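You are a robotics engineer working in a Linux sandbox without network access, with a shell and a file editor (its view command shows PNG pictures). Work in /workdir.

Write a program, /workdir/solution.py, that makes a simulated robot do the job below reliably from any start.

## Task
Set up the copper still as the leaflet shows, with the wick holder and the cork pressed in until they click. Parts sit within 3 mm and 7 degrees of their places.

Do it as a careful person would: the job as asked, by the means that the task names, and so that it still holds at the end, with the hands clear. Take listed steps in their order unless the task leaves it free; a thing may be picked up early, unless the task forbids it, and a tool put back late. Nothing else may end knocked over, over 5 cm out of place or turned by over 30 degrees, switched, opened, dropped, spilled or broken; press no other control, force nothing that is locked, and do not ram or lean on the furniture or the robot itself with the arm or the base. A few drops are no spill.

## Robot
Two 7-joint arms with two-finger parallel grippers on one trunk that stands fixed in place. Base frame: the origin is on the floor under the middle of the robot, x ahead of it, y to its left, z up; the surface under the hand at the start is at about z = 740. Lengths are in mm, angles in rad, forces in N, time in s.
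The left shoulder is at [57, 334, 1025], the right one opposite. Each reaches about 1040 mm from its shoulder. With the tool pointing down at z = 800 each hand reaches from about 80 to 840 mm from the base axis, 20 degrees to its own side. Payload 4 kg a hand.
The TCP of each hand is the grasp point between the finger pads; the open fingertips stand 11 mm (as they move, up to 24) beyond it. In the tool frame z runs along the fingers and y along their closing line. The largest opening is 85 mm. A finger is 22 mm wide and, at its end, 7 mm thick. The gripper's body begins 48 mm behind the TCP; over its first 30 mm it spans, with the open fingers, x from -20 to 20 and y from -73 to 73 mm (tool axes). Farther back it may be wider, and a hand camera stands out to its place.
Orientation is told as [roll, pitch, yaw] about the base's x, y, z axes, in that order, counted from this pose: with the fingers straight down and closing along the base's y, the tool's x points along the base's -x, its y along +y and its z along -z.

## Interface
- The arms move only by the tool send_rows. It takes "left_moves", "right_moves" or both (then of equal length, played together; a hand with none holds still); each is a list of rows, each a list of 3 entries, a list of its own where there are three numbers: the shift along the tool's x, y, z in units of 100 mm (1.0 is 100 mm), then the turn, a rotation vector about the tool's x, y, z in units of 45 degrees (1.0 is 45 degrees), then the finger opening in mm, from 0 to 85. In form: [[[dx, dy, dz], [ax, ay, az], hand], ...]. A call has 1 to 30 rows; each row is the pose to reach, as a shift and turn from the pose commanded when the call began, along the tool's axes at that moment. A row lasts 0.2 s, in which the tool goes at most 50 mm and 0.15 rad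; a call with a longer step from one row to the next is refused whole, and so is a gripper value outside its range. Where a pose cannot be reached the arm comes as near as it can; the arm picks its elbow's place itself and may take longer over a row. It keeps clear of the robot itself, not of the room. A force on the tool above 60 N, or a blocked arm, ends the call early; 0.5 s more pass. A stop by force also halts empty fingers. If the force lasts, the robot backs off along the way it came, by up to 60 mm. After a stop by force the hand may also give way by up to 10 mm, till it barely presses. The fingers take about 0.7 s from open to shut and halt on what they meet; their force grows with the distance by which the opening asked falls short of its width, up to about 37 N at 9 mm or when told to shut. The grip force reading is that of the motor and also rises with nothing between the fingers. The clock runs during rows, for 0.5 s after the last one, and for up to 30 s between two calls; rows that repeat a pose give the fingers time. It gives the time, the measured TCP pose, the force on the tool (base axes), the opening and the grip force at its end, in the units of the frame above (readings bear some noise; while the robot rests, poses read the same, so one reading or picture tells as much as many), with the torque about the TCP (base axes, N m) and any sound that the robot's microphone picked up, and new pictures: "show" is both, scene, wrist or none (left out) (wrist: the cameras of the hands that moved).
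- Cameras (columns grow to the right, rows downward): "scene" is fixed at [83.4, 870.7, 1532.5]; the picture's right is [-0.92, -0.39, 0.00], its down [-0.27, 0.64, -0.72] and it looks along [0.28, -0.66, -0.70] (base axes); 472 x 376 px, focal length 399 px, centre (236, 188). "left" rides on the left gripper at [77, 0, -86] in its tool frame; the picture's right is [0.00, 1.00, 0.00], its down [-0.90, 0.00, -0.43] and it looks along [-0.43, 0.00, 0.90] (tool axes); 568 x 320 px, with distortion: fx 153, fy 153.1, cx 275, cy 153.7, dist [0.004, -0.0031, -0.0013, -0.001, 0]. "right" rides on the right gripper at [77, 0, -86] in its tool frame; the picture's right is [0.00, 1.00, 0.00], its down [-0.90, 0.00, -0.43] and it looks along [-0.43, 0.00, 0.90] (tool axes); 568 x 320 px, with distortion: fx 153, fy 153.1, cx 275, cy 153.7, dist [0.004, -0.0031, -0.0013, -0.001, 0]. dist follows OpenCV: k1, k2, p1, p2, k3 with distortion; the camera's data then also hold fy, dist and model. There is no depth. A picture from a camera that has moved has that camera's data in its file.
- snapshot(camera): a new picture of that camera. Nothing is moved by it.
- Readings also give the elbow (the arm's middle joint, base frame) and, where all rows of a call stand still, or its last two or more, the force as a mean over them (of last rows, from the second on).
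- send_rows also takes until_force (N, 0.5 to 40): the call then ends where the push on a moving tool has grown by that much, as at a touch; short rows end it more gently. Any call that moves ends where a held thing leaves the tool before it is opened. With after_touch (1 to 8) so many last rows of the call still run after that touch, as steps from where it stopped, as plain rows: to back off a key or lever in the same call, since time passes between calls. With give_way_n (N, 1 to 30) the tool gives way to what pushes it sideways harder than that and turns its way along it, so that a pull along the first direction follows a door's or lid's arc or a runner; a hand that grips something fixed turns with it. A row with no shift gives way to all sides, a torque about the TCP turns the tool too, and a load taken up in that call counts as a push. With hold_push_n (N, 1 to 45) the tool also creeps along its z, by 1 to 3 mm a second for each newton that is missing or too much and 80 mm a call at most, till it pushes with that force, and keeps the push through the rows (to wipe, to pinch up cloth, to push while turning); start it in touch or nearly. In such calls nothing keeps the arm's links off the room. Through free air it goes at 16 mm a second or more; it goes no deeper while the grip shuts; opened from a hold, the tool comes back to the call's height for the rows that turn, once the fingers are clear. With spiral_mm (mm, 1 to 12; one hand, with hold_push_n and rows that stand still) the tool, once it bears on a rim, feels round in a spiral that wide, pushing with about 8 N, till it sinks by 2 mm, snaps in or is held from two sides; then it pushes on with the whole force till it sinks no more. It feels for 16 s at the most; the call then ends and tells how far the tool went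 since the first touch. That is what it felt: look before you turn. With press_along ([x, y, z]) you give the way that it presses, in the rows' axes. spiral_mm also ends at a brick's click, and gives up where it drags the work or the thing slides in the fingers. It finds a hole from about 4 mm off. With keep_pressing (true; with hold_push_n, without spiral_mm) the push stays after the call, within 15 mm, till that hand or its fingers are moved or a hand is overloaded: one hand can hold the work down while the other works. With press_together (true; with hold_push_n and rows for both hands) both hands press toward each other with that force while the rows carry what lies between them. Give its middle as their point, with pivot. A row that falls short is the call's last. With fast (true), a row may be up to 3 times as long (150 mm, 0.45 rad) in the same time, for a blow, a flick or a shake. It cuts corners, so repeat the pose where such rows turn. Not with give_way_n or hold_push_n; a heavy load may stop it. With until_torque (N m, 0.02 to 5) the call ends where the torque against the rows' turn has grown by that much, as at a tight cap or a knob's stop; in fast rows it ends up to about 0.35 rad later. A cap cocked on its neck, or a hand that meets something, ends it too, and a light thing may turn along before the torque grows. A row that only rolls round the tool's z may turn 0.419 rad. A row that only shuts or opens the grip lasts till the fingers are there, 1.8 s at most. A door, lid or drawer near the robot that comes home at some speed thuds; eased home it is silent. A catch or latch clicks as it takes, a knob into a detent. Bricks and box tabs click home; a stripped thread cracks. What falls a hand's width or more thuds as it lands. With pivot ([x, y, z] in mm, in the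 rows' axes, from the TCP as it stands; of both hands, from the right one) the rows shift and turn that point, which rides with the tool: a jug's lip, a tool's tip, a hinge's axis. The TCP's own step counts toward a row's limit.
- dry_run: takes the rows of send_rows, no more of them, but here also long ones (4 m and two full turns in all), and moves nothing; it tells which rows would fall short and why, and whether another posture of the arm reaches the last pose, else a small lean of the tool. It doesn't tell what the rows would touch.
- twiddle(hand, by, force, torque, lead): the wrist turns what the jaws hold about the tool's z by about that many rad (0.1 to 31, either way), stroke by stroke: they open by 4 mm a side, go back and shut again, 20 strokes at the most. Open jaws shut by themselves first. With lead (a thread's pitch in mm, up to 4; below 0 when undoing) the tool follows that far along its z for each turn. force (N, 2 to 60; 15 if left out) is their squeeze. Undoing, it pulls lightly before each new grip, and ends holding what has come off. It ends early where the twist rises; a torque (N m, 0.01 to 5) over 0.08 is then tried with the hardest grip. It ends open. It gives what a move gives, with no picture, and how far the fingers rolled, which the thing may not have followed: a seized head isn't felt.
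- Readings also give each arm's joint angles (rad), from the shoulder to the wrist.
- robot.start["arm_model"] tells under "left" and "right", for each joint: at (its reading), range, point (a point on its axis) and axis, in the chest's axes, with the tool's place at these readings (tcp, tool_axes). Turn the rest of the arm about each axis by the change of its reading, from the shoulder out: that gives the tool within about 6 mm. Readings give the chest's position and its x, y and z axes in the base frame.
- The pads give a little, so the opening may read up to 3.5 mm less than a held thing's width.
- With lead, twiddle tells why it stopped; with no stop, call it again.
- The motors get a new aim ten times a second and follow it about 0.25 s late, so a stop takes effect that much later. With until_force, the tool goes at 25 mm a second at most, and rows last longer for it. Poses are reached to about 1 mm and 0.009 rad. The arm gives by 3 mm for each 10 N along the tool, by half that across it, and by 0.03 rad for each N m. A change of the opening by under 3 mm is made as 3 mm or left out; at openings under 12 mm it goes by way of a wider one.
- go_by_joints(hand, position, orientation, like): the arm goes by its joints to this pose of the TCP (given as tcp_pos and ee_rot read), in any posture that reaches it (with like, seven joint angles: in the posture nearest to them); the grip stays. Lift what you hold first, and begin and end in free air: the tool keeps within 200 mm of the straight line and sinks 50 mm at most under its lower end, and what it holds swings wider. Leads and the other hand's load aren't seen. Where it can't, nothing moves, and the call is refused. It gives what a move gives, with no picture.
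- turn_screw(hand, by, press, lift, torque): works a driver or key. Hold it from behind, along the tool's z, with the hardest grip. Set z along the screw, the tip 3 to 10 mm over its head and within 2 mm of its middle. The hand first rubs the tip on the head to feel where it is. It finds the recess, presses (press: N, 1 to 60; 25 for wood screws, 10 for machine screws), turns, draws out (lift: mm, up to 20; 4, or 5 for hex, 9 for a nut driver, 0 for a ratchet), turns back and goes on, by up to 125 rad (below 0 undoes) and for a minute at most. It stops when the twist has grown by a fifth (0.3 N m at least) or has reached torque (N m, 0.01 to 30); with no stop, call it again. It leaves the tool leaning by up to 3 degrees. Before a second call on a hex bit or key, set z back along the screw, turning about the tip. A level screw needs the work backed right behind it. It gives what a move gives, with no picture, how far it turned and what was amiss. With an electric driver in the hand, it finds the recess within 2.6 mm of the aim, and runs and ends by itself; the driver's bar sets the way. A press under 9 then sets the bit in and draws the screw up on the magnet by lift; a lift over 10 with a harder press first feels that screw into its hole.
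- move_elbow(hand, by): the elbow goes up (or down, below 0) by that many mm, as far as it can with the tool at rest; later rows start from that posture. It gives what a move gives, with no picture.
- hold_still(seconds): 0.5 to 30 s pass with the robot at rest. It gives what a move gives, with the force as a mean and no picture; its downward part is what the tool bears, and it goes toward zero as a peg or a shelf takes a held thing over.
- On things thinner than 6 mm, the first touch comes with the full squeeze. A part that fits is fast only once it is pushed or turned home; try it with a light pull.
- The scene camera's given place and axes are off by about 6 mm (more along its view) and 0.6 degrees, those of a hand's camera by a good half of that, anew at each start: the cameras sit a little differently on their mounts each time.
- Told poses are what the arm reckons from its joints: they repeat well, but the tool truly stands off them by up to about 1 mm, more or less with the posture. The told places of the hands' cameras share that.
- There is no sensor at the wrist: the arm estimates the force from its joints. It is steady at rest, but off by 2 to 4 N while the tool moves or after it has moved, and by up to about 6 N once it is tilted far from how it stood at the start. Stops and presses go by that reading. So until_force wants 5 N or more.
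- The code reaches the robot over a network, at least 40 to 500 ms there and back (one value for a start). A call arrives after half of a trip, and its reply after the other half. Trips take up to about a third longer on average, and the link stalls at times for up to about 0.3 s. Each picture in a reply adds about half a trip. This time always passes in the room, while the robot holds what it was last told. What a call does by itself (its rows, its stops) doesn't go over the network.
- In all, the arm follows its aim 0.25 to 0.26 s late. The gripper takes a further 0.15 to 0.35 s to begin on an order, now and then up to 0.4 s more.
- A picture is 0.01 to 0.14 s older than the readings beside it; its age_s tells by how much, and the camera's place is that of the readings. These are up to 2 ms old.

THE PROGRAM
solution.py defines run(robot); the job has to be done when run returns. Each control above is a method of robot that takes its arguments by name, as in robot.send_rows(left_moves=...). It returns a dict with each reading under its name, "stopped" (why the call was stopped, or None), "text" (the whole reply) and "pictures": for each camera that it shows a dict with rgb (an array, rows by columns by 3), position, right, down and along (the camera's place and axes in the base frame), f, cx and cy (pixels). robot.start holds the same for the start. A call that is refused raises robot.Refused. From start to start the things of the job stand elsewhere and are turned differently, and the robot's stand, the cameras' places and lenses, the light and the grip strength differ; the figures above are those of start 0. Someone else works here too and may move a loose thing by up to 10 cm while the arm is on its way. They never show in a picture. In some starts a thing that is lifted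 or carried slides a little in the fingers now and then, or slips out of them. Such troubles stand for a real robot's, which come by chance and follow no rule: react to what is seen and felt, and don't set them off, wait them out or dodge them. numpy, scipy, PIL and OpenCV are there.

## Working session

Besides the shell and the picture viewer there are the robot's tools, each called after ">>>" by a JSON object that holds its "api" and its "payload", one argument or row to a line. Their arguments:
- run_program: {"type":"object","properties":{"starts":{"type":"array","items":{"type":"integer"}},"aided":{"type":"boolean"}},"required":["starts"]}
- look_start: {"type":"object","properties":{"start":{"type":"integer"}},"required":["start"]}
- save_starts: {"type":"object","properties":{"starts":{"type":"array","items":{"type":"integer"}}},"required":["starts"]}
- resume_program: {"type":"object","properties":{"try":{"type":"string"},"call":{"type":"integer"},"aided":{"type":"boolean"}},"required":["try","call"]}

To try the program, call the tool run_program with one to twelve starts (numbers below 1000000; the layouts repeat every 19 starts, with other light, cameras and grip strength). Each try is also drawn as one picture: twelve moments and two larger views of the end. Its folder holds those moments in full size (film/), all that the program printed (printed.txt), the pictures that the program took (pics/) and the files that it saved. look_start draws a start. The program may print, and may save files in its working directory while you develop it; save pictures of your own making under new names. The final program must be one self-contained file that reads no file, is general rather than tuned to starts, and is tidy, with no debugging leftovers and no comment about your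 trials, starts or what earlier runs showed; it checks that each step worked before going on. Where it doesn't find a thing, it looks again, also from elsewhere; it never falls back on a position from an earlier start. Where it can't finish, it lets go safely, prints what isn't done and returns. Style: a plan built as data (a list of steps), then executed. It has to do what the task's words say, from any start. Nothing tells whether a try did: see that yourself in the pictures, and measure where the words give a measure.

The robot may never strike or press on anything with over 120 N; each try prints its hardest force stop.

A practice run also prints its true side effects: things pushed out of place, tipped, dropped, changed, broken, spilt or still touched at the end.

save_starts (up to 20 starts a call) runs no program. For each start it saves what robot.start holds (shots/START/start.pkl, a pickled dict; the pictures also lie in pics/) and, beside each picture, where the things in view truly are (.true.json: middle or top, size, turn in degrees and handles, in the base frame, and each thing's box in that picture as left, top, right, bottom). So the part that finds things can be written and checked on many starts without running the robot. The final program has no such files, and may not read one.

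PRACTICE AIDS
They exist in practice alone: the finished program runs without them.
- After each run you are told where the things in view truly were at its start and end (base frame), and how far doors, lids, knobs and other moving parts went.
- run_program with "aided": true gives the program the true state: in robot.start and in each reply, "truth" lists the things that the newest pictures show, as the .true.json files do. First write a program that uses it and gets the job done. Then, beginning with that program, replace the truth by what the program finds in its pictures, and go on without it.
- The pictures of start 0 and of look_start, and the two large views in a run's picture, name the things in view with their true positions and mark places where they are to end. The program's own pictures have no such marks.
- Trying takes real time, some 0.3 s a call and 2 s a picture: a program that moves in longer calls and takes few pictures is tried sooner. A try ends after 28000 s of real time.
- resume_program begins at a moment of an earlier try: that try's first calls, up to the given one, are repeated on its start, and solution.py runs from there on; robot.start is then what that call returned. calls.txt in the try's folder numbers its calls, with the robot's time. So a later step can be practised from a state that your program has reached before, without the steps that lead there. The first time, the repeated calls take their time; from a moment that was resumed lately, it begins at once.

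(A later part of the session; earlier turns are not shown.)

```bash
cd /workdir && cat src/30_camera.py src/40_find.py src/45_kit.py
```

```text
# ---------------------------------------------------------------- pictures

GAMMA = 2.2


@dataclass
class Mount:
    """What has to be added to the told place and axes of a hand camera (in its own axes)."""
    fix: np.ndarray = field(default_factory=lambda: np.eye(4))


class Shot:
    """A picture of a hand camera, freed of distortion, with what maps between it and the room."""

    def __init__(self, picture, tool, gap, mount):
        self.tool, self.mount = tool, mount
        axes = np.array([picture["right"], picture["down"], picture["along"]], float).T
        self.told = pose(picture["position"], Rotation.from_matrix(axes).as_matrix())
        self.lens = np.array([[picture["f"], 0, picture["cx"]],
                              [0, picture.get("fy", picture["f"]), picture["cy"]], [0, 0, 1]], float)
        self.size = picture["rgb"].shape[1::-1]
        maps = cv2.initUndistortRectifyMap(self.lens, np.array(picture.get("dist", np.zeros(5)), float), None,
                                           self.lens, self.size, cv2.CV_32FC2)[0]
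        self.rgb = sample(np.ascontiguousarray(picture["rgb"]), maps, cv2.INTER_CUBIC)
        self.blind = ((maps < 2) | (maps > np.subtract(self.size, 3))).any(2)
        self.blind |= self.cover(carry(tool, corners(np.vstack([finger_boxes(gap), HAND_BOXES[:1]]))), 2)

    @cached_property
    def materials(self):
        return materials_in(self)

    @cached_property
    def light(self):
        """The picture in amounts of light, in which a blurred edge lies where the sharp one does."""
        return cv2.GaussianBlur((self.rgb.astype(np.float32) / 255) ** GAMMA, (0, 0), 0.6)

    @property
    def camera(self):
        return self.told @ self.mount.fix

    @property
    def eye(self):
        return self.camera[:3, 3]

    @property
    def matrix(self):
        return self.lens @ inverse(self.camera)[:3]

    def project(self, points):
        """Pixels of points in the room; points that are not in front land far outside."""
        matrix = self.matrix
        flat = points @ matrix[:, :3].T + matrix[:, 3]
        return flat[..., :2] / np.maximum(flat[..., 2:], 1e-2)

    def rays(self, pixels):
        return unit((pixels @ np.eye(2, 3) + UP) @ (self.camera[:3, :3] @ np.linalg.inv(self.lens)).T)

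    def sees(self, pixels):
        u, v = np.moveaxis(np.round(pixels).astype(int), -1, 0)
        inside = (u >= 0) & (u < self.size[0]) & (v >= 0) & (v < self.size[1])
        return inside & ~self.blind[np.where(inside, v, 0), np.where(inside, u, 0)]

    def cover(self, clouds, margin):
        """The pixels that the convex hulls of these clouds of points take up."""
        mask = np.zeros(self.size[::-1], np.uint8)
        for cloud in clouds:
            cloud = cloud[carry(inverse(self.camera), cloud)[:, 2] > 8]
            if len(cloud):
                cv2.fillConvexPoly(mask, cv2.convexHull(np.round(self.project(cloud)).astype(np.int32)), 1)
        return cv2.dilate(mask, np.ones((2 * margin + 1,) * 2, np.uint8)) > 0


def disc(radius):
    return cv2.getStructuringElement(cv2.MORPH_ELLIPSE, (2 * int(radius + 0.5) + 1,) * 2)


def sample(image, pixels, how=cv2.INTER_LINEAR):
    return cv2.remap(image, pixels.astype(np.float32), None, how, borderMode=cv2.BORDER_REPLICATE)


# ---------------------------------------------------------------- fitting shapes to edges

def hidden(points, eye, things):
    """Which points lie behind one of these things."""
    distances, rays = np.linalg.norm(points - eye, axis=1), unit(points - eye)
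    behind = np.zeros(len(points), bool)
    for thing in things:
        close = np.linalg.norm(np.cross(rays, thing.middle - eye), axis=1) < thing.shape.reach
        if close.any():
            met = thing.shape.cast(carry(inverse(thing.pose), eye), rays[close] @ thing.pose[:3, :3])[0]
            behind[close] |= met < distances[close] - 1.5
    return behind


def edges_near(shot, shape, place, spread, hiders=()):
    """For the shape's outline in one picture: its points in the room, their normals in the picture,
    how far along these the likeliest edge lies (pixels), how strong it is, and how plain it should be."""
    eye = carry(inverse(place), shot.eye)
    step = 2.0 * np.linalg.norm(eye - shape.middle) / shot.lens[0, 0]
    points, ways, plain = shape.outline(eye, place[2, :3], max(step, shape.reach / 60))
    points, ways = carry(place, points), ways @ place[:3, :3].T
    keep = shot.sees(shot.project(points)) & (points[:, 2] > TABLE + 0.5)
    keep &= ~hidden(points, shot.eye, hiders)
    points, ways, plain = points[keep], ways[keep], plain[keep]
    pixels = shot.project(points)
    if not len(points):
        return points, pixels, plain, plain, plain
    normals = unit(shot.project(points + 0.1 * ways) - pixels)[:, ::-1] * [1, -1]
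    offsets = np.arange(-2.5 * spread - 1, 2.5 * spread + 1.01, 0.25)
    colours = sample(shot.light, pixels[:, None] + offsets[:, None] * normals[:, None], cv2.INTER_CUBIC)
    slope = np.linalg.norm(colours[:, 4:] - colours[:, :-4], axis=2)
    before, here, after = slope[:, :-2], slope[:, 1:-1], slope[:, 2:]
    peak = (here >= before) & (here > after)
    found = offsets[3:-3] + 0.125 * (after - before) / np.maximum(2 * here - before - after, 1e-3)
    grey = np.maximum(colours[:, 3:-3].mean(2), 0.004)
    level = GAMMA * grey * (0.1 + 0.024 * grey ** (-1 / GAMMA))
    strength = here ** 2 / (here ** 2 + level ** 2)
    liking = peak * strength * np.exp(-0.5 * (found / spread) ** 2)
    best = np.arange(len(points)), liking.argmax(1)
    return points, normals, np.where(peak[best], found[best], 0), (peak * strength)[best], plain


def moved(place, motion, centre):
    """The pose after a shift motion[:3] and a turn motion[3:] about the centre."""
    rotation = turn(motion[3:])
    return pose(centre + rotation @ (place[:3, 3] - centre) + motion[:3], rotation @ place[:3, :3])


def pixel_rates(shot, points, normals, centre):
    """How fast each point moves along its normal with the six parts of a motion about the centre."""
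    here = shot.project(points)
    rates = np.stack([((shot.project(points + 0.01 * e) - here) * normals).sum(1) * 100 for e in np.eye(3)], 1)
    return np.hstack([rates, np.cross(points - centre, rates)])


def fit(shape, place, shots, slack, hiders=(), spreads=(3, 2, 1.5, 1, 1), frame=None, mount=None):
    """Moves a shape till its outline lies on the pictures' edges; returns its pose and the share of
    the outline that does.  slack: how far it is likely to be off along and about the axes of the frame
    (the room's if left out).  With a mount, the camera's seat on the hand is corrected as well."""
    axes, centre = (np.eye(3), carry(place, shape.middle)) if frame is None else (frame[:3, :3], frame[:3, 3])
    slack = np.r_[slack, [8, 8, 8, 0.01, 0.01, 0.01] if mount else np.zeros(6)]
    to_room = np.kron(np.eye(2), axes)
    state, support = np.zeros(12), 0.0
    for spread in spreads:
        now = moved(place, to_room @ (state * slack)[:6], centre)
        normal, pull, found, count = np.eye(12), -state, 0.0, 1e-9
        for shot in shots:
            points, normals, misses, trust, plain = edges_near(shot, shape, now, spread, hiders)
            rates = np.hstack([pixel_rates(shot, points, normals, centre) @ to_room,
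                               -pixel_rates(shot, points, normals, shot.eye) @ np.kron(np.eye(2), shot.camera[:3, :3])])
            rates *= slack
            weights = (trust * plain) ** 2 / (1 + (misses / (0.7 * spread)) ** 2)
            normal, pull = normal + rates.T @ (rates * weights[:, None]), pull + rates.T @ (weights * misses)
            found, count = found + (trust * np.exp(-0.5 * misses ** 2)) @ plain ** 2, count + plain @ plain
        change = np.linalg.solve(normal, pull)
        state, support = state + change, found / count
        if mount:
            mount.fix = mount.fix @ pose((change * slack)[6:9], turn((change * slack)[9:]))
    return moved(place, to_room @ (state * slack)[:6], centre), support


# ---------------------------------------------------------------- finding things by their colours

# Per material: mean and spread of brightness, redness and blueness (logarithmic, against the table's green).
TINTS = [(GREEN, (-0.15, 0.00, 0.00), (0.55, 0.06, 0.06)),
         (WOOD, (0.42, 0.54, -0.08), (0.30, 0.06, 0.06)),
         (WOOD, (0.70, 0.51, -0.17), (0.22, 0.07, 0.05)),
         (COPPER, (0.15, 0.93, -0.35), (0.55, 0.15, 0.13)),
         (COPPER, (-0.75, 1.60, -0.25), (0.50, 0.45, 0.25)),
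         (BRASS, (0.25, 0.54, -0.65), (0.55, 0.12, 0.28)),
         (IRON, (-0.75, 0.27, 0.18), (0.40, 0.09, 0.08)),
         (STEEL, (0.62, 0.31, 0.21), (0.35, 0.06, 0.06)),
         (WHITE, (1.38, 0.33, 0.26), (0.27, 0.06, 0.06)),
         (BLUE, (-0.40, -0.06, 1.10), (0.50, 0.16, 0.32)),
         (PURPLE, (0.05, 0.45, 0.73), (0.35, 0.08, 0.17)),
         (HOLE, (-1.50, 0.45, -0.25), (0.45, 0.50, 0.60))]


def materials_in(shot):
    """For each pixel, how much it looks like each material (0 to 255)."""
    logs = np.log(shot.rgb.astype(np.float32) + 6)
    red, green, blue = np.moveaxis(logs, -1, 0)
    table = (green - red > 0.12) & (green - blue > 0.08) & ~shot.blind
    logs -= np.median(logs[table if table.sum() > 200 else ~shot.blind], axis=0)
    tint = logs @ np.array([[1 / 3, 1, 0], [1 / 3, -1, -1], [1 / 3, 0, 1]], np.float32)
    tint[shot.rgb.min(2) > 243] = (1.15, 0.33, 0.25)      # glare
    likeness = np.zeros((*green.shape, HOLE + 1), np.float32)
    for material, mean, spread in TINTS:
        away = (tint - np.float32(mean)) / np.float32(spread)
        likeness[..., material] += (1 + np.einsum("ijk,ijk->ij", away, away) / 4) ** -3
    likeness /= likeness.sum(2, keepdims=True) + 0.01
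    likeness[..., COPPER] += 0.5 * likeness[..., HOLE]
    likeness[..., STEEL] += 0.5 * likeness[..., WHITE]
    return (255 * likeness).astype(np.uint8)


@lru_cache(maxsize=None)
def top_view(shape, rest):
    """Points on what shows of a resting shape from above and on the table round it,
    with their materials and their shares in the whole."""
    rest = np.reshape(rest, (4, 4))
    cloud = carry(rest, shape.points)
    low, high = cloud.min(0)[:2], cloud.max(0)[:2]
    step = max(1.0, (high - low).max() / 150)
    rim = int(np.ceil(max(6.0, shape.reach / 12) / step))
    ticks = [np.arange(a - step * (rim + 1), b + step * (rim + 2), step) for a, b in zip(low, high)]
    grid = np.stack(np.meshgrid(*ticks, [0.0], indexing="ij"), -1).reshape(-1, 3)
    eye = np.array([*(low + high) / 2, 2e4])
    rays = unit(grid - eye)
    distance, faces = shape.cast(carry(inverse(rest), eye), rays @ rest[:3, :3])
    material = shape.materials[faces]
    solid = (material >= 0).reshape(len(ticks[0]), -1).astype(np.uint8)
    gaps = cv2.distanceTransform(1 - solid, cv2.DIST_L2, 3).ravel()
    grid[material >= 0] = (eye + rays * np.where(material >= 0, distance, 0)[:, None])[material >= 0]
    material[(gaps > rim / 3) & (gaps <= rim)] = GREEN
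    chosen, shares = [], []
    for m in np.unique(material[material >= 0]):
        every = np.flatnonzero(material == m)
        some = np.random.default_rng(0).permutation(every)[:90]
        chosen += list(some)
        shares += [(1 if m == GREEN else len(every) / solid.sum()) / len(some)] * len(some)
    return grid[chosen], material[chosen], np.array(shares)


def slide(shape, place, shots, span, hiders=()):
    """Shifts a shape over the table, by the span at most, to where the pictures' colours suit it best:
    its own within its outline, others round it.  Returns how well they do (up to 1) and the pose."""
    ticks = np.linspace(-span, span, 11 if span else 1)
    shifts = np.stack(np.meshgrid(ticks, ticks, [0.0]), -1).reshape(-1, 1, 3)
    sums, weights = np.zeros((2, len(shifts))), np.full((2, len(shifts)), 8.0)
    for shot in shots:
        flat = shot.project(carry(place, shape.points[::5]))
        low, high = np.clip([flat.min(0), flat.max(0)], -100, 700)
        step = max(np.sqrt(np.prod(high - low + 1)) / 19, 1)
        rim = 1.4 * step + 3
        grid = np.stack(np.meshgrid(*[np.arange(a - rim, b + rim + 1, step) for a, b in zip(low, high)]), -1)
        rays = shot.rays(grid.reshape(-1, 2))
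        distance, faces = shape.cast(carry(inverse(place), shot.eye), rays @ place[:3, :3])
        solid, material = faces >= 0, shape.materials[faces]
        gaps = step * cv2.distanceTransform((~solid).reshape(grid.shape[:2]).astype(np.uint8), cv2.DIST_L2, 3).ravel()
        points = shot.eye + rays * np.where(solid, distance, np.linalg.norm(carry(place, shape.middle) - shot.eye))[:, None]
        clear = ~hidden(np.where(solid[:, None], points, shot.eye + 2000 * rays), shot.eye, hiders)
        clear &= (material != STEEL) | ~mirrors_table(
            rays @ place[:3, :3], shape.normals(carry(inverse(place), points), faces), place[2, :3])
        own = np.setdiff1d(material, (-1, HOLE))
        for k, chosen in enumerate((clear & solid, clear & (gaps > 2.2) & (gaps < rim))):
            pixels = shot.project(points[chosen] + shifts)
            seen = shot.sees(pixels)
            u, v = np.moveaxis(np.round(pixels).astype(int) * seen[..., None], -1, 0)
            shown = shot.materials[v, u] / np.float32(255)
            if k:
                suits = 0.6 * shown[..., GREEN] + 0.4 * (1 - shown[..., own].max(2, initial=0))
            else:
                suits = 0.4 * (1 - shown[..., GREEN]) + 0.6 * shown[:, np.arange(chosen.sum()), material[chosen]]
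            sums[k], weights[k] = sums[k] + (suits * seen).sum(1), weights[k] + seen.sum(1)
    scores = (sums / weights).sum(0) - 1
    return scores.max(), shifted(place, shifts[scores.argmax(), 0])


def best_views(shots, cloud, count):
    """The few pictures that show a cloud of points best: whole, from near and steeply."""
    def worth(shot):
        way = shot.eye - cloud.mean(0)
        return shot.sees(shot.project(cloud[::7])).mean() ** 3 * way[2] ** 2 / np.linalg.norm(way) ** 3
    return sorted(shots, key=worth)[::-1][:count]


class Evidence:
    """Which material the pictures show at each cell of a stretch of the table, level by level.
    Steep and near views count most; what known things cover in a picture doesn't count."""

    def __init__(self, shots, low, high, cell, height, known=(), table=None):
        self.low, self.cell, self.rise = np.array(low, float), cell, 2.4 * cell
        self.counts = np.ceil((np.subtract(high, low)) / cell).astype(int)
        views = []
        for shot in shots:
            rays = shot.rays(np.stack(np.meshgrid(*map(np.arange, shot.size)), -1))
            steep, above = np.maximum(-rays[..., 2], 0.01), shot.eye[2] - TABLE
            weight = steep ** 8 * (300 / above) ** 2
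            weight[shot.blind | shot.cover([thing.body.points for thing in known], 1)] = 0
            materials = shot.materials
            if table is not None:      # the walls tell nothing
                lands = shot.eye[:2] + rays[..., :2] * (above / steep)[..., None]
                materials = materials * ((lands > table.min(0) + (-200, 9)) & (lands < table.max(0) - 9)).all(2)[..., None]
            views.append((shot, materials, weight.astype(np.float32)))
        self.levels = np.stack([self._level(views, TABLE + self.rise * k) for k in range(int(height / self.rise) + 2)])
        self.ground = np.ones(self.counts, bool) if table is None else self.inside(table)      # for a thing's middle
        for thing in known:
            self.rule_out(self.inside(thing.body.points))

    def _level(self, views, z):
        total = np.zeros((*self.counts, HOLE + 1), np.float32)
        weights = np.full(self.counts, 1e-4, np.float32)
        for shot, materials, weight in views:
            span = 2.4 * (shot.eye[2] - z) * np.array([[-1], [1]])
            start, end = np.clip((shot.eye[:2] + span - self.low) / self.cell, 0, self.counts).astype(int)
            if (end > start).all():
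                x, y = self.low + start * self.cell
                warp = shot.matrix @ [[0, self.cell, x], [self.cell, 0, y], [0, 0, z], [0, 0, 1]]
                seen, heft = [cv2.warpPerspective(image, warp, tuple(map(int, (end - start)[::-1])),
                                                  flags=cv2.WARP_INVERSE_MAP | cv2.INTER_LINEAR)
                              for image in (materials, weight)]
                window = tuple(map(slice, start, end))
                total[window] += seen * heft[..., None]
                weights[window] += heft
        shares = np.moveaxis(total / weights[..., None], -1, 0) * (100 / 255)
        shares[1:] -= 0.5 * shares[GREEN]
        return shares.astype(np.int8)

    def table(self):
        """The corners of the rectangle round the largest green patch, or None."""
        mask = cv2.morphologyEx((self.levels[0, GREEN] > 50).astype(np.uint8), cv2.MORPH_OPEN, np.ones((3, 3)))
        _, labels, stats, _ = cv2.connectedComponentsWithStats(mask)
        if len(stats) < 2:
            return None
        cells = np.argwhere(labels == 1 + stats[1:, cv2.CC_STAT_AREA].argmax())
        return self.low + self.cell * cv2.boxPoints(cv2.minAreaRect(cells.astype(np.float32)))

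    def inside(self, points):
        """The cells within the convex hull of these points of the room."""
        cells = np.round((points[:, :2] - self.low) / self.cell).astype(np.int32)
        return cv2.fillConvexPoly(np.zeros(self.counts, np.uint8), cv2.convexHull(cells[:, ::-1].copy()), 1) > 0

    def rule_out(self, cells):
        """Nothing more is to be found in these cells."""
        self.levels[:, GREEN, cells] = 80
        self.levels[:, GREEN + 1:, cells] = -50
        self.ground[cells] = False

    def spots(self, count):
        """The middles of the few largest patches on the table that are not green and not yet explained."""
        other = self.levels[1:6, GREEN + 1:].clip(0).sum(1, dtype=np.int16).max(0) > 55
        mask = cv2.morphologyEx((other & self.ground).astype(np.uint8), cv2.MORPH_OPEN, np.ones((3, 3)))
        _, _, stats, middles = cv2.connectedComponentsWithStats(mask)
        width = np.minimum(stats[1:, cv2.CC_STAT_WIDTH], stats[1:, cv2.CC_STAT_HEIGHT])
        return [np.r_[self.low + self.cell * middles[1 + i, ::-1], TABLE + 15] for i in np.argsort(-width)[:count]]

    def matches(self, shape, rest, period, count):
        """The best few places of a shape that rests so, as (score up to 1, pose).
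        period: the turn about the vertical after which it looks the same (0 for any)."""
        points, materials, shares = top_view(shape, tuple(rest.ravel()))
        levels = np.clip(np.round(points[:, 2] / self.rise).astype(int), 0, len(self.levels) - 1)
        main = materials == np.bincount(materials, shares * np.where(materials == HOLE, 0.05, materials != GREEN)).argmax()
        crowd = [np.sort(np.linalg.norm(points[main] - p, axis=1))[:20].sum() for p in points[main]]
        anchor = np.flatnonzero(main)[np.argmin(crowd)]
        stride = 1 + int(shape.reach / 15 / self.cell)
        seeds = cv2.dilate((self.levels[levels[anchor], materials[anchor]] > 25).astype(np.uint8), np.ones((3, 3)))
        seeded = np.argwhere(seeds[::stride, ::stride]) * stride
        steps = np.array([self.counts[1], 1])
        planes = (levels * (HOLE + 1) + materials) * self.counts.prod()
        turns = max(1, int(period * shape.reach / (1.6 * self.cell * stride)))
        parts = np.float32(np.c_[materials == GREEN, materials != GREEN] * shares[:, None] / 100)
        found = []
        for yaw in np.arange(turns) * period / turns:
            offsets = (points - points[anchor]) @ turn(UP * yaw).T
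            middle = np.round(offsets[materials != GREEN, :2].mean(0) / self.cell).astype(int)
            cells = seeded[self.ground.take((seeded + middle) @ steps, mode="clip")]
            picks = (cells @ steps)[:, None] + planes + np.round(offsets[:, :2] / self.cell).astype(int) @ steps
            scores = (self.levels.take(picks, mode="clip") @ parts).clip(0).prod(1)
            origins = self.low + cells * self.cell - (turn(UP * yaw) @ points[anchor])[:2]
            found.append(np.c_[scores, origins, np.full(len(cells), yaw)][np.argsort(-scores)[:400]])
        found, best = np.vstack(found), []
        while len(found) and len(best) < count:
            score, x, y, yaw = found[found[:, 0].argmax()]
            best.append((score, pose((x, y, TABLE), yaw=yaw) @ rest))
            found = found[(np.hypot(*(found[:, 1:3] - (x, y)).T) > max(12, shape.reach / 3))
                          | (abs(wrap(found[:, 3] - yaw, period or 1)) > 0.7)]
        return best


# ---------------------------------------------------------------- the parts

def rests_of(shape):
    """The poses in which a shape can rest on a flat top, the upright one first."""
    points, middle = shape.points, shape.points.mean(0)
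    if len(shape.lathes) == 1 or shape is COIL:
        ways = [np.array([np.sin(a), 0, -np.cos(a)]) for a in np.radians(np.arange(0, 181, 2))]
        points = np.c_[np.hypot(*points[:, :2].T), 0 * points[:, 1], points[:, 2]]
        points, middle = np.vstack([points, points * (-1, 1, 1)]), middle * UP
        heights = ((points - middle) @ np.transpose(ways)).max(0)
        padded = np.r_[heights[1], heights, heights[-2]]
        downs = [way for way, a, b, c in zip(ways, padded, padded[1:], padded[2:]) if a > b <= c]
    else:
        downs = [-UP, UP]
    rests = []
    for down in downs:
        rotation = turn([0, np.arctan2(down[0], -down[2]), 0])
        rests.append(pose(-UP * (points @ rotation.T)[:, 2].min(), rotation))
    return rests


@dataclass(frozen=True)
class Grip:
    """A line on a part along which the pads can take it, and its width there.  The fingers come along
    the part's -z and close along its y, or else along these axes turned by a rotation vector.
    leans: they may also come at a slant about the line that they close along."""
    width: float
    start: tuple
    end: tuple
    turned: tuple = (0, 0, 0)
    leans: bool = True


def round_grip(width, low, high):
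    return Grip(width, (0, 0, low), (0, 0, high))


def flat_grip(low, high, inner, outer):
    """On two faces that are square to the part's axis."""
    return Grip(high - low, (0, -inner, (low + high) / 2), (0, -outer, (low + high) / 2), (np.pi / 2, 0, 0), False)


class Kind:
    """A sort of part.  period: the turn about its own axis after which it looks the same (0 for any)."""

    def __init__(self, shape, *grips, period=0.0, topples=False):
        self.shape, self.grips, self.period, self.rests = shape, grips, period, rests_of(shape)
        self.usual = [rest for rest in self.rests if tilt_of(rest) < (1.7 if topples else 0.1)]

    def period_at(self, rest):
        return self.period if abs(rest[2, 2]) > 0.99 else WHOLE


THIRD, WHOLE = 2 * np.pi / 3, 2 * np.pi
LEGS = ["first leg", "second leg", "third leg"]
RACKS = {"leg rack": (LEG_RACK, {name: (x, 0, 14) for name, x in zip(LEGS, (-47, 0, 47))}),
         "pipe rack": (PIPE_RACK, {"pipe": (0, 0, 21)})}
KINDS = {
    "boiler": Kind(BOILER, round_grip(58, 53, 69)),
    "dome": Kind(DOME, round_grip(20.8, 47, 60)),
    "can": Kind(CAN, round_grip(58.4, 8, 94)),
    "column": Kind(COLUMN, round_grip(58, 10, 56)),
    "trivet": Kind(TRIVET, Grip(6.2, (0, -41.6, 0), (0, -41.6, 11.7)), period=THIRD),
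    "tripod": Kind(TRIPOD, Grip(56.4, (0, 0, 81), (0, 0, 92), (0, 0, np.pi / 2)), period=THIRD),
    "basket": Kind(BASKET, round_grip(12, 24, 46)),
    "flask": Kind(FLASK, round_grip(34, 0, 32), round_grip(18, 42, 50)),
    "lid": Kind(LID, round_grip(27.6, 8.5, 19.5)),
    "lamp": Kind(LAMP, round_grip(44, 0, 13), round_grip(20.4, 19, 27)),
    "sieve": Kind(SIEVE, round_grip(12, 2, 17)),
    "coil": Kind(COIL, round_grip(17.6, 94, 126), round_grip(42, 40, 85), topples=True),
    "funnel": Kind(FUNNEL, round_grip(34, 24, 33), topples=True),
    "thermometer": Kind(THERMOMETER, round_grip(29.2, 20, 31.7), flat_grip(20, 31.7, 3, 14.6), topples=True),
    "wick holder": Kind(WICK, round_grip(17.4, 8, 18.3), flat_grip(0, 24.6, -3.6, 3.6), topples=True),
    "cork": Kind(CORK, round_grip(19, 8, 21.5), flat_grip(0, 21.5, -5.7, 5.7), topples=True)}
LOOSE = list(KINDS)
KINDS.update(dict.fromkeys(LEGS, Kind(LEG, round_grip(14.8, 12, 52))),
             pipe=Kind(PIPE, *[Grip(10, (-24, 0, 48.2), (0, 0, 50), (roll, 0, 0)) for roll in (0, -0.3, 0.3)],
                       period=WHOLE))
KINDS.update({name: Kind(joined((rack, (0, 0, 0)), *[(KINDS[part].shape, at) for part, at in parts.items()]), period=WHOLE)
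              for name, (rack, parts) in RACKS.items()})
```

```bash
cd /workdir && cat src/50_room.py src/60_hand.py
```

```text
# ---------------------------------------------------------------- the room

FAR = 30.0      # clearances are not told apart beyond this


class Trouble(Exception):
    """A step did not go as it should."""


class Obstacle:
    """Points to keep away from, by a margin more than from others."""

    def __init__(self, points, margin=0.0):
        self.points, self.margin = np.asarray(points, np.float32), margin
        self.low, self.high = self.points.min(0) - margin, self.points.max(0) + margin

    def near(self, low, high):
        return (self.low < high + FAR).all() and (self.high > low - FAR).all()


class Thing:
    """A shape at its place in the room."""

    def __init__(self, name, shape, place, margin=0.0):
        self.name, self.shape, self.margin = name, shape, margin
        self.put(place)

    def put(self, place):
        self.pose, self.middle = place, carry(place, self.shape.middle)
        self.body = Obstacle(carry(place, self.shape.points), self.margin)


def box_clearance(boxes, points):
    """The least distance from boxes to points, below 0 where a point is inside one."""
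    points = points[((points > boxes[:, 0].min(0) - FAR) & (points < boxes[:, 1].max(0) + FAR)).all(1)]
    if not len(points):
        return FAR
    outside = [np.abs(points[:, k, None] - boxes[:, :, k].mean(1)) - np.ptp(boxes[:, :, k], axis=1) / 2
               for k in range(3)]
    return np.maximum(np.maximum(outside[0], outside[1]), outside[2]).min()


class Room:
    """The table, the walls to its right and behind it, and the things on it that are not in a hand."""

    def __init__(self, table):
        self.table, self.things = table, {}
        self.floor = TABLE + 280      # all that has not been found yet is taken to be lower than this
        sides = [(a + b) / 2 for a, b in zip(table, np.roll(table, 1, axis=0))]
        outward = unit(sides - table.mean(0))
        self.walls = [(outward[i], outward[i] @ sides[i]) for i in (outward[:, 1].argmin(), outward[:, 0].argmax())]

    def add(self, thing):
        self.things[thing.name] = thing
        return thing

    def bodies(self, skip=()):
        return [thing.body for thing in self.things.values() if thing not in skip]

    def within(self, point, margin=0.0):
        return cv2.pointPolygonTest(self.table.astype(np.float32), tuple(map(float, point[:2])), True) >= margin

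    def wall_clearance(self, points):
        sill = np.where(points[:, 2] > TABLE + 230, 28, 8)
        return min((offset - points[:, :2] @ normal - sill).min() for normal, offset in self.walls)

    def clearance(self, tool, boxes, obstacles, floor):
        """How far boxes that ride with the tool stay from the walls and these obstacles, and thrice
        how far from the floor's height."""
        points = carry(tool, corners(boxes).reshape(-1, 3))
        low, high, back = points.min(0), points.max(0), inverse(tool).astype(np.float32)
        least = min(FAR, 3 * (low[2] - floor), self.wall_clearance(points))
        for obstacle in obstacles:
            if least > 0 and obstacle.near(low, high):
                local = obstacle.points @ back[:3, :3].T + back[:3, 3]
                grown = np.float32(boxes + [[-obstacle.margin], [obstacle.margin]])
                least = min(least, box_clearance(grown, local))
        return least

    def arm_clearance(self, spine, obstacles, radius=52.0):
        """The same for an arm that runs through these points."""
        least = min(FAR, self.wall_clearance(spine) - radius)
        for start, end in zip(spine, spine[1:]):
            low, high, along = np.minimum(start, end) - radius, np.maximum(start, end) + radius, end - start
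            for obstacle in obstacles:
                if obstacle.near(low, high):
                    offsets = obstacle.points - start
                    offsets -= np.outer(np.clip(offsets @ along / (along @ along), 0, 1), along)
                    least = min(least, np.sqrt((offsets ** 2).sum(1).min()) - radius - obstacle.margin)
        return least


# ---------------------------------------------------------------- arms

WRIST = np.array([0.0, 0.0, -310.0])      # where the wrist's axes meet, in the tool's frame
ROOMY = 10.0                              # the clearance that is kept on the way
LEEWAY = 0.2                              # the angle that is kept from the joints' ends


class Dropped(Trouble):
    """What the hand held has left it."""


class Chain:
    """An arm's joints, to foresee its postures."""

    def __init__(self, model, chest):
        self.rest, self.limits = np.array(model["at"]), np.array(model["range"])
        self.points, self.axes = np.array(model["point"]) + chest, unit(model["axis"])
        self.tool = pose(np.array(model["tcp"]) + chest, np.array(model["tool_axes"]).T)
        self.shoulder = np.r_[self.points[0, :2], self.points[1, 2]]
        self.upper, self.lower = np.linalg.norm(self.points[[3, 5]] - self.points[[1, 3]], axis=1)

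    def forward(self, joints):
        """The tool's pose, and a point on each joint's axis with that axis."""
        rotation, shift, points, axes = np.eye(3), np.zeros(3), [], []
        for point, axis, angle in zip(self.points, self.axes, joints - self.rest):
            points.append(rotation @ point + shift)
            axes.append(rotation @ axis)
            rotation = rotation @ turn(axis * angle)
            shift = points[-1] - rotation @ point
        return pose(shift, rotation) @ self.tool, np.array(points), np.array(axes)

    def spine(self, joints):
        return self.forward(joints)[1][[1, 3, 5, 6]]

    def in_reach(self, goal):
        return 265 < np.linalg.norm(carry(goal, WRIST) - self.shoulder) < self.upper + self.lower - 16

    def step(self, joints, goal, free=1.0):
        """The least change of the free joints that brings the tool to a goal close by, or None."""
        for _ in range(10):
            tool, points, axes = self.forward(joints)
            miss = np.r_[(goal[:3, 3] - tool[:3, 3]) / 300, cv2.Rodrigues(goal[:3, :3] @ tool[:3, :3].T)[0][:, 0]]
            if np.linalg.norm(miss) < 3e-3:
                return joints
            rates = np.vstack([np.cross(axes, tool[:3, 3] - points).T / 300, axes.T]) * free
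            change = rates.T @ np.linalg.solve(rates @ rates.T + 1e-4 * np.eye(6), miss)
            joints = joints + change / max(1, 2 * np.abs(change).max())
        return None

    def posture(self, goal):
        """The joints that bring the tool to the goal with the elbow straight up, or None."""
        if not self.in_reach(goal):
            return None
        out = carry(goal, WRIST) - self.shoulder
        a, b, c = self.upper, self.lower, np.linalg.norm(out)
        pitch = np.arccos(out[2] / c) - np.arccos((a * a + c * c - b * b) / (2 * a * c))
        bend = np.arccos((c * c - a * a - b * b) / (2 * a * b))
        point = np.arctan2(goal[:2, 2] @ unit(out[:2]), goal[2, 2]) % (2 * np.pi)
        joints = np.array([np.arctan2(out[1], out[0]) * self.axes[0, 2], pitch, 0, bend, 0, point - pitch - bend, 0])
        tool, _, axes = self.forward(joints)
        joints[6] = np.arctan2(np.cross(tool[:3, 0], goal[:3, 0]) @ axes[6], tool[:3, 0] @ goal[:3, 0])
        joints = self.step(joints, goal, np.arange(7) != 2)
        return None if joints is None else wrap(joints)

    def arc(self, postures, goal, pace):
        """The tool's poses, row by row, on an even way of the joints through these postures."""
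        tools = [self.forward(joints)[0] for a, b in zip(postures, postures[1:])
                 for joints in np.linspace(a, b, int(np.abs(b - a).max() / 0.1) + 2)[1:]]
        tools = [self.forward(postures[0])[0], *tools[:-1], goal]
        return [p for a, b in zip(tools, tools[1:]) for p in between(a, b, pace - 6, 0.12)]

    def leeway(self, joints):
        """The least angle that is left to any joint's end; a stretched elbow or wrist counts as one."""
        if joints is None:
            return -1.0
        return min((joints - self.limits[:, 0]).min(), (self.limits[:, 1] - joints).min(),
                   joints[3] - 0.15, joints[5] - 0.1)


def between(start, goal, pace, swing=0.14):
    """Evenly spaced poses after the start up to the goal, at most a pace and a swing apart."""
    shift, spin = goal[:3, 3] - start[:3, 3], turn_vector(goal[:3, :3] @ start[:3, :3].T)
    count = max(1, int(np.ceil(max(np.linalg.norm(shift) / pace, np.linalg.norm(spin) / swing))))
    return [pose(start[:3, 3] + shift * s, turn(spin * s) @ start[:3, :3])
            for s in np.arange(1, count + 1) / count]


def sweep(start, goal, corners_on_way, yaw, pace):
    """Poses from the start over some points to the goal, resting a row at each of them.  The tool turns
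    on the legs that are not upright, going round the vertical by the given yaw."""
    points = np.array([start[:3, 3], *corners_on_way, goal[:3, 3]])
    legs = np.diff(points, axis=0)
    level = np.linalg.norm(legs[:, :2], axis=1) + 1e-3 * (np.arange(len(legs)) == len(legs) // 2)
    marks = np.r_[0, np.cumsum(level) / level.sum()]
    lean = turn_vector(turn(-UP * yaw) @ goal[:3, :3] @ start[:3, :3].T)
    poses = []
    for point, leg, before, after in zip(points, legs, marks, marks[1:]):
        count = np.ceil(max(np.linalg.norm(leg) / pace, (after - before) * np.linalg.norm(UP * yaw + lean) / 0.125))
        for s in np.arange(1, count + 1) / max(count, 1):
            share = before + s * (after - before)
            poses.append(pose(point + s * leg, turn(UP * yaw * share) @ turn(lean * share) @ start[:3, :3]))
        poses += poses[-1:] * int(count > 0)
    return poses[:-1] or [goal]


class Link:
    """The robot, and the newest of its readings."""

    def __init__(self, robot):
        self.robot, self.readings = robot, robot.start

    def call(self, control, **arguments):
        try:
            reply = getattr(self.robot, control)(**arguments)
        except self.robot.Refused as reason:
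            raise Trouble(f"{control} was refused: {reason}") from reason
        if "left_tcp_pos" in reply:
            self.readings = reply
        return reply


class Hand:
    """One arm with its gripper and camera.  It moves only while the other one is parked."""

    def __init__(self, link, name):
        self.link, self.name, self.mount = link, name, Mount()
        self.side = 1 if name == "left" else -1
        self.chain = Chain(link.readings["arm_model"][name], np.array(link.readings["chest position"]))
        self.aim, self.opening = self.pose, 85.0
        self.room = self.other = self.load = self.hold = self.pivot = self.seen = None
        self.home = pose((345, 55 + 345 * self.side, 1070), tool_axes(self.side * np.pi / 2))
        self.aloft = self.chain.posture(self.home) * (1, 0, 0, 0, 0, 0, 1) + (0, 0, 0, 1.35, 0, 0.45, 0)
        spine = np.vstack([self.chain.spine(self.aloft), self.chain.forward(self.aloft)[0][:3, 3]])
        self.parked = Obstacle(np.vstack([np.linspace(a, b, 12) for a, b in zip(spine, spine[1:])]), 75)
        self.foot = Obstacle(self.chain.shoulder + np.outer(np.arange(-300, 30, 30), UP), 60)
        self.is_parked = self.adrift = False

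    def reading(self, what):
        return np.array(self.link.readings[f"{self.name}_{what}"], float)

    @property
    def pose(self):
        return pose(self.reading("tcp_pos"),
                    Rotation.from_euler("xyz", self.reading("ee_rot")).as_matrix() @ tool_axes(0))

    @property
    def gap(self):
        return float(self.reading("finger_gap"))

    # -- what is in the way

    def boxes(self):
        """Boxes round the hand with its load, or at the opening that it has and the one it is to have."""
        boxes = [finger_boxes(self.gap), HAND_BOXES]
        if self.load:
            points = self.load.shape.points
            for slab in np.array_split(carry(self.hold, points[np.argsort(points[:, 2])]), 3):
                boxes.append([[slab.min(0), slab.max(0)]])
        elif abs(self.opening - self.gap) > 3:
            boxes.append(finger_boxes(self.opening))
        return np.vstack(boxes)

    def clearance(self, tool, boxes, skip=(), floor=None):
        obstacles = [*self.room.bodies(skip), self.other.parked, self.other.foot, self.foot]
        return self.room.clearance(tool, boxes, obstacles, floor or self.room.floor)

    def ease(self, joints):
        """The leeway of a posture; below 0 if the arm comes too near to something in it."""
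        leeway = self.chain.leeway(joints)
        if leeway > 0 and self.room.arm_clearance(self.chain.spine(joints), [*self.room.bodies(), self.other.parked]) < 5:
            return -1.0
        return leeway

    def passable(self, poses, margin):
        """Whether the hand can go through these poses from where it is.  Straight above the way's ends
        it keeps the margin, or the room that it has at them; from there on more and more."""
        boxes, joints = self.boxes(), self.reading("joint angles")
        if not all(map(self.chain.in_reach, poses[2:])):
            return False
        ends = [(end, min(margin, self.clearance(end, boxes) - 1)) for end in (self.aim, poses[-1])]
        for p in (p for a, b in zip([self.aim, *poses], poses) for p in between(a, b, 2 * ROOMY)):
            needs = [least + np.linalg.norm((p - end)[:2, 3]) / 8 + 15 * np.linalg.norm((p - end)[:3, :3])
                     for end, least in ends]
            if self.clearance(p, boxes) < min(ROOMY, *needs):
                return False
        least = min(LEEWAY / 2, self.ease(joints) - 0.02)
        for p in poses:
            joints = self.chain.step(joints, p)
            if joints is None or self.ease(joints) < least:
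                return False
        return True

    def route(self, goal, patience=0):
        """Rows that lead to the goal, as low and as short as there is room for, or None."""
        there = self.chain.posture(goal)
        if there is None:
            return None
        here, start = self.reading("joint angles"), self.aim
        swing = (there - here) @ (1, 0, -1, 0, 0, 0, 1) * self.chain.axes[0, 2]      # roughly the turn about the vertical
        yaw = swing + wrap(heading_of(goal) - heading_of(start) - swing)
        a, b = start[:3, 3], goal[:3, 3]
        top = max(a[2], b[2])
        ways = [[]] + [[(*a[:2], top + up), (*b[:2], top + up)] for up in (0, 35, 70, 120, 180)]
        chance, pace = np.random.default_rng(0), 36 if self.load else 46
        detours, postures = [], [there]
        for _ in range(patience):
            bearing, out = self.side * chance.uniform(-1.1, 0.5), chance.uniform(300, 580)
            hub = (*(self.chain.shoulder[:2] + out * np.array([np.cos(bearing), np.sin(bearing)])),
                   chance.uniform(860, 1130))
            detours.append([a + UP * chance.choice([0, 30, 70]), hub, b + UP * chance.choice([0, 30, 70])])
            postures.append((here + there) / 2 + chance.normal((0, -0.3, 0, 0, 0, 0, 0), 0.25))
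        detours.sort(key=lambda way: np.linalg.norm(np.diff([a, *way, b], axis=0), axis=1).sum())
        for margin in (ROOMY, 2.0):
            for poses in itertools.chain((sweep(start, goal, way, yaw, pace) for way in ways + detours),
                                         (self.chain.arc([here, via, there], goal, pace) for via in postures)):
                if self.passable(poses, margin):
                    return poses
        return None

    # -- moving

    def send(self, poses, **options):
        """One call of rows.  Returns the reply; "done" in it tells that no stop or limit cut it short."""
        steps = [inverse(self.aim) @ p for p in poses]
        rows = [[(s[:3, 3] / 100).tolist(), (turn_vector(s[:3, :3]) / (np.pi / 4)).tolist(), float(self.opening)]
                for s in steps]
        reply = self.link.call("send_rows", **{f"{self.name}_moves": rows}, **options)
        reply["done"] = not reply["stopped"] and "out of reach" not in reply["text"]
        if reply["done"]:
            self.aim = poses[-1]
        elif "until_force" in options:
            way = unit((poses[-1] - self.aim)[:3, 3])
            self.aim = shifted(self.aim, way * (way @ (self.pose - self.aim)[:3, 3]))
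        else:
            self.aim = self.pose
        self.adrift |= not reply["done"]
        if self.load and "left the tool" in (reply["stopped"] or ""):
            raise Dropped(f"the {self.load.name} slipped out of the fingers")
        return reply

    def follow(self, poses):
        for row in range(0, len(poses), 23):
            reply = self.send(poses[row:row + 23])
            if not reply["done"]:
                raise Trouble(f"the {self.name} arm was stopped: {reply['stopped'] or 'out of reach'}")

    def go(self, goal, pace=40.0):
        """Straight to a pose close by."""
        self.follow(between(self.aim, goal, pace))

    def feel_to(self, goal, pace, force):
        """Straight toward a pose till the push grows by that force; returns how far above it the tool is."""
        poses = between(self.aim, goal, pace)
        for row in range(0, len(poses), 30):
            if not self.send(poses[row:row + 30], until_force=force)["done"]:
                break
        return self.pose[2, 3] - goal[2, 3]

    def clear_above(self, tool, least=0.0):
        """The lowest pose straight above a tool's from which the hand can travel."""
        boxes = self.boxes()
        for up in np.arange(least, 200, 6):
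            if self.clearance(shifted(tool, UP * up), boxes) > ROOMY + 2:
                return shifted(tool, UP * up)
        return shifted(tool, UP * (least + 50))

    def rise(self):
        self.go(self.clear_above(self.aim, 10 + max(0.0, (self.pose - self.aim)[2, 3])), 14)
        if self.adrift:      # after a stop or a push, where the arm is told to be is only roughly known
            self.by_joints(self.aim, self.reading("joint angles"))

    def by_joints(self, goal, like):
        turned_by = Rotation.from_matrix(goal[:3, :3] @ tool_axes(0)).as_euler("xyz")
        reply = self.link.call("go_by_joints", hand=self.name, position=goal[:3, 3].tolist(),
                               orientation=turned_by.tolist(), like=like.tolist())
        self.aim, self.adrift = self.pose if reply["stopped"] else goal, False

    def settle_elbow(self, goal):
        """To the goal, with the elbow straight up."""
        self.by_joints(goal, self.chain.posture(goal))

    def push(self, force, spiral=None):
        """Presses straight down with a force; with a spiral's width, it feels round for a hole first."""
        options = {"spiral_mm": spiral} if spiral else {}
        reply = self.send([self.aim] * 10, hold_push_n=force, press_along=(-UP @ self.aim[:3, :3]).tolist(), **options)
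        if not reply["stopped"]:
            self.aim, self.adrift = shifted(self.pose, -UP * max(0.0, self.reading("force")[2]) / 2), True
        return reply

    def travel(self, goal, poses=None):
        """To any pose in free air."""
        self.take_turn()
        poses = poses or self.route(goal, 60)
        if not poses:
            raise Trouble(f"the {self.name} arm finds no free way")
        self.follow(poses)
        if abs(self.reading("joint angles")[2]) > 0.5 and self.clearance(goal, self.boxes()) > 2 * ROOMY:
            self.settle_elbow(goal)

    def park(self):
        """Lifts the arm high above the table, out of the other one's way."""
        if not self.is_parked:
            if np.linalg.norm((self.home - self.aim)[:3, 3]) > 1:
                self.follow(self.route(self.home, 100) or between(self.aim, self.home, 20))
            self.by_joints(self.chain.forward(self.aloft)[0], self.aloft)
            self.is_parked = True

    def take_turn(self):
        self.other.park()
        if self.is_parked:
            self.settle_elbow(self.home)
            self.is_parked = False

    def grip(self, opening):
        self.opening = opening
        return self.send([self.aim])

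    # -- looking

    def look(self):
        reply = self.link.call("snapshot", camera=self.name)
        if self.load:
            self.load.put(self.pose @ self.hold)
        return Shot(reply["pictures"][self.name], self.pose, self.gap, self.mount)

    def look_at(self, target, distance, slant=0.0, facing=None):
        """A picture of a point from about that distance, along a line about that far off the vertical,
        if it can be had.  facing: the yaw that the line should have."""
        self.take_turn()
        options = []
        for yaw, far, off, steep in itertools.product(
                np.arange(12) * np.pi / 6 + (facing or 0), (1, 1.25, 1.6, 2.1),
                (-0.05, 0.12) if self.load else (-0.15, -0.45, 0.1), {slant, -slant, 0.3, -0.3, 0.6, -0.6, 0.9}):
            axes = tool_axes(yaw, steep + off)
            line = turn(UP * yaw) @ (np.sin(steep), 0, -np.cos(steep))
            tool = pose(target - far * distance * line - axes @ CAMERA_AT, axes)
            cost = (2.5 * np.log(far) + 3.5 * abs(abs(steep) - slant) + 0.5 * abs(off + 0.1) + 0.3 * abs(steep + off)
                    + np.linalg.norm(tool[:3, 3] - self.aim[:3, 3]) / 600
                    + (0.12 * (3 - np.trace(axes.T @ self.aim[:3, :3])) if facing is None
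                       else 1.2 * abs(wrap(yaw + np.pi * (steep < 0) - facing))))
            if self.chain.in_reach(tool):
                options.append((cost, tool))
        boxes, tries = self.boxes(), 0
        for _, tool in sorted(options, key=lambda option: option[0]):
            if self.clearance(tool, boxes) > ROOMY + 2 and self.ease(self.chain.posture(tool)) > LEEWAY + 0.1:
                poses, tries = self.route(tool, 10), tries + 1
                if poses:
                    self.travel(tool, poses)
                    return self.look()
                if tries > 12:
                    break
        raise Trouble(f"the {self.name} camera can't get a view")
```

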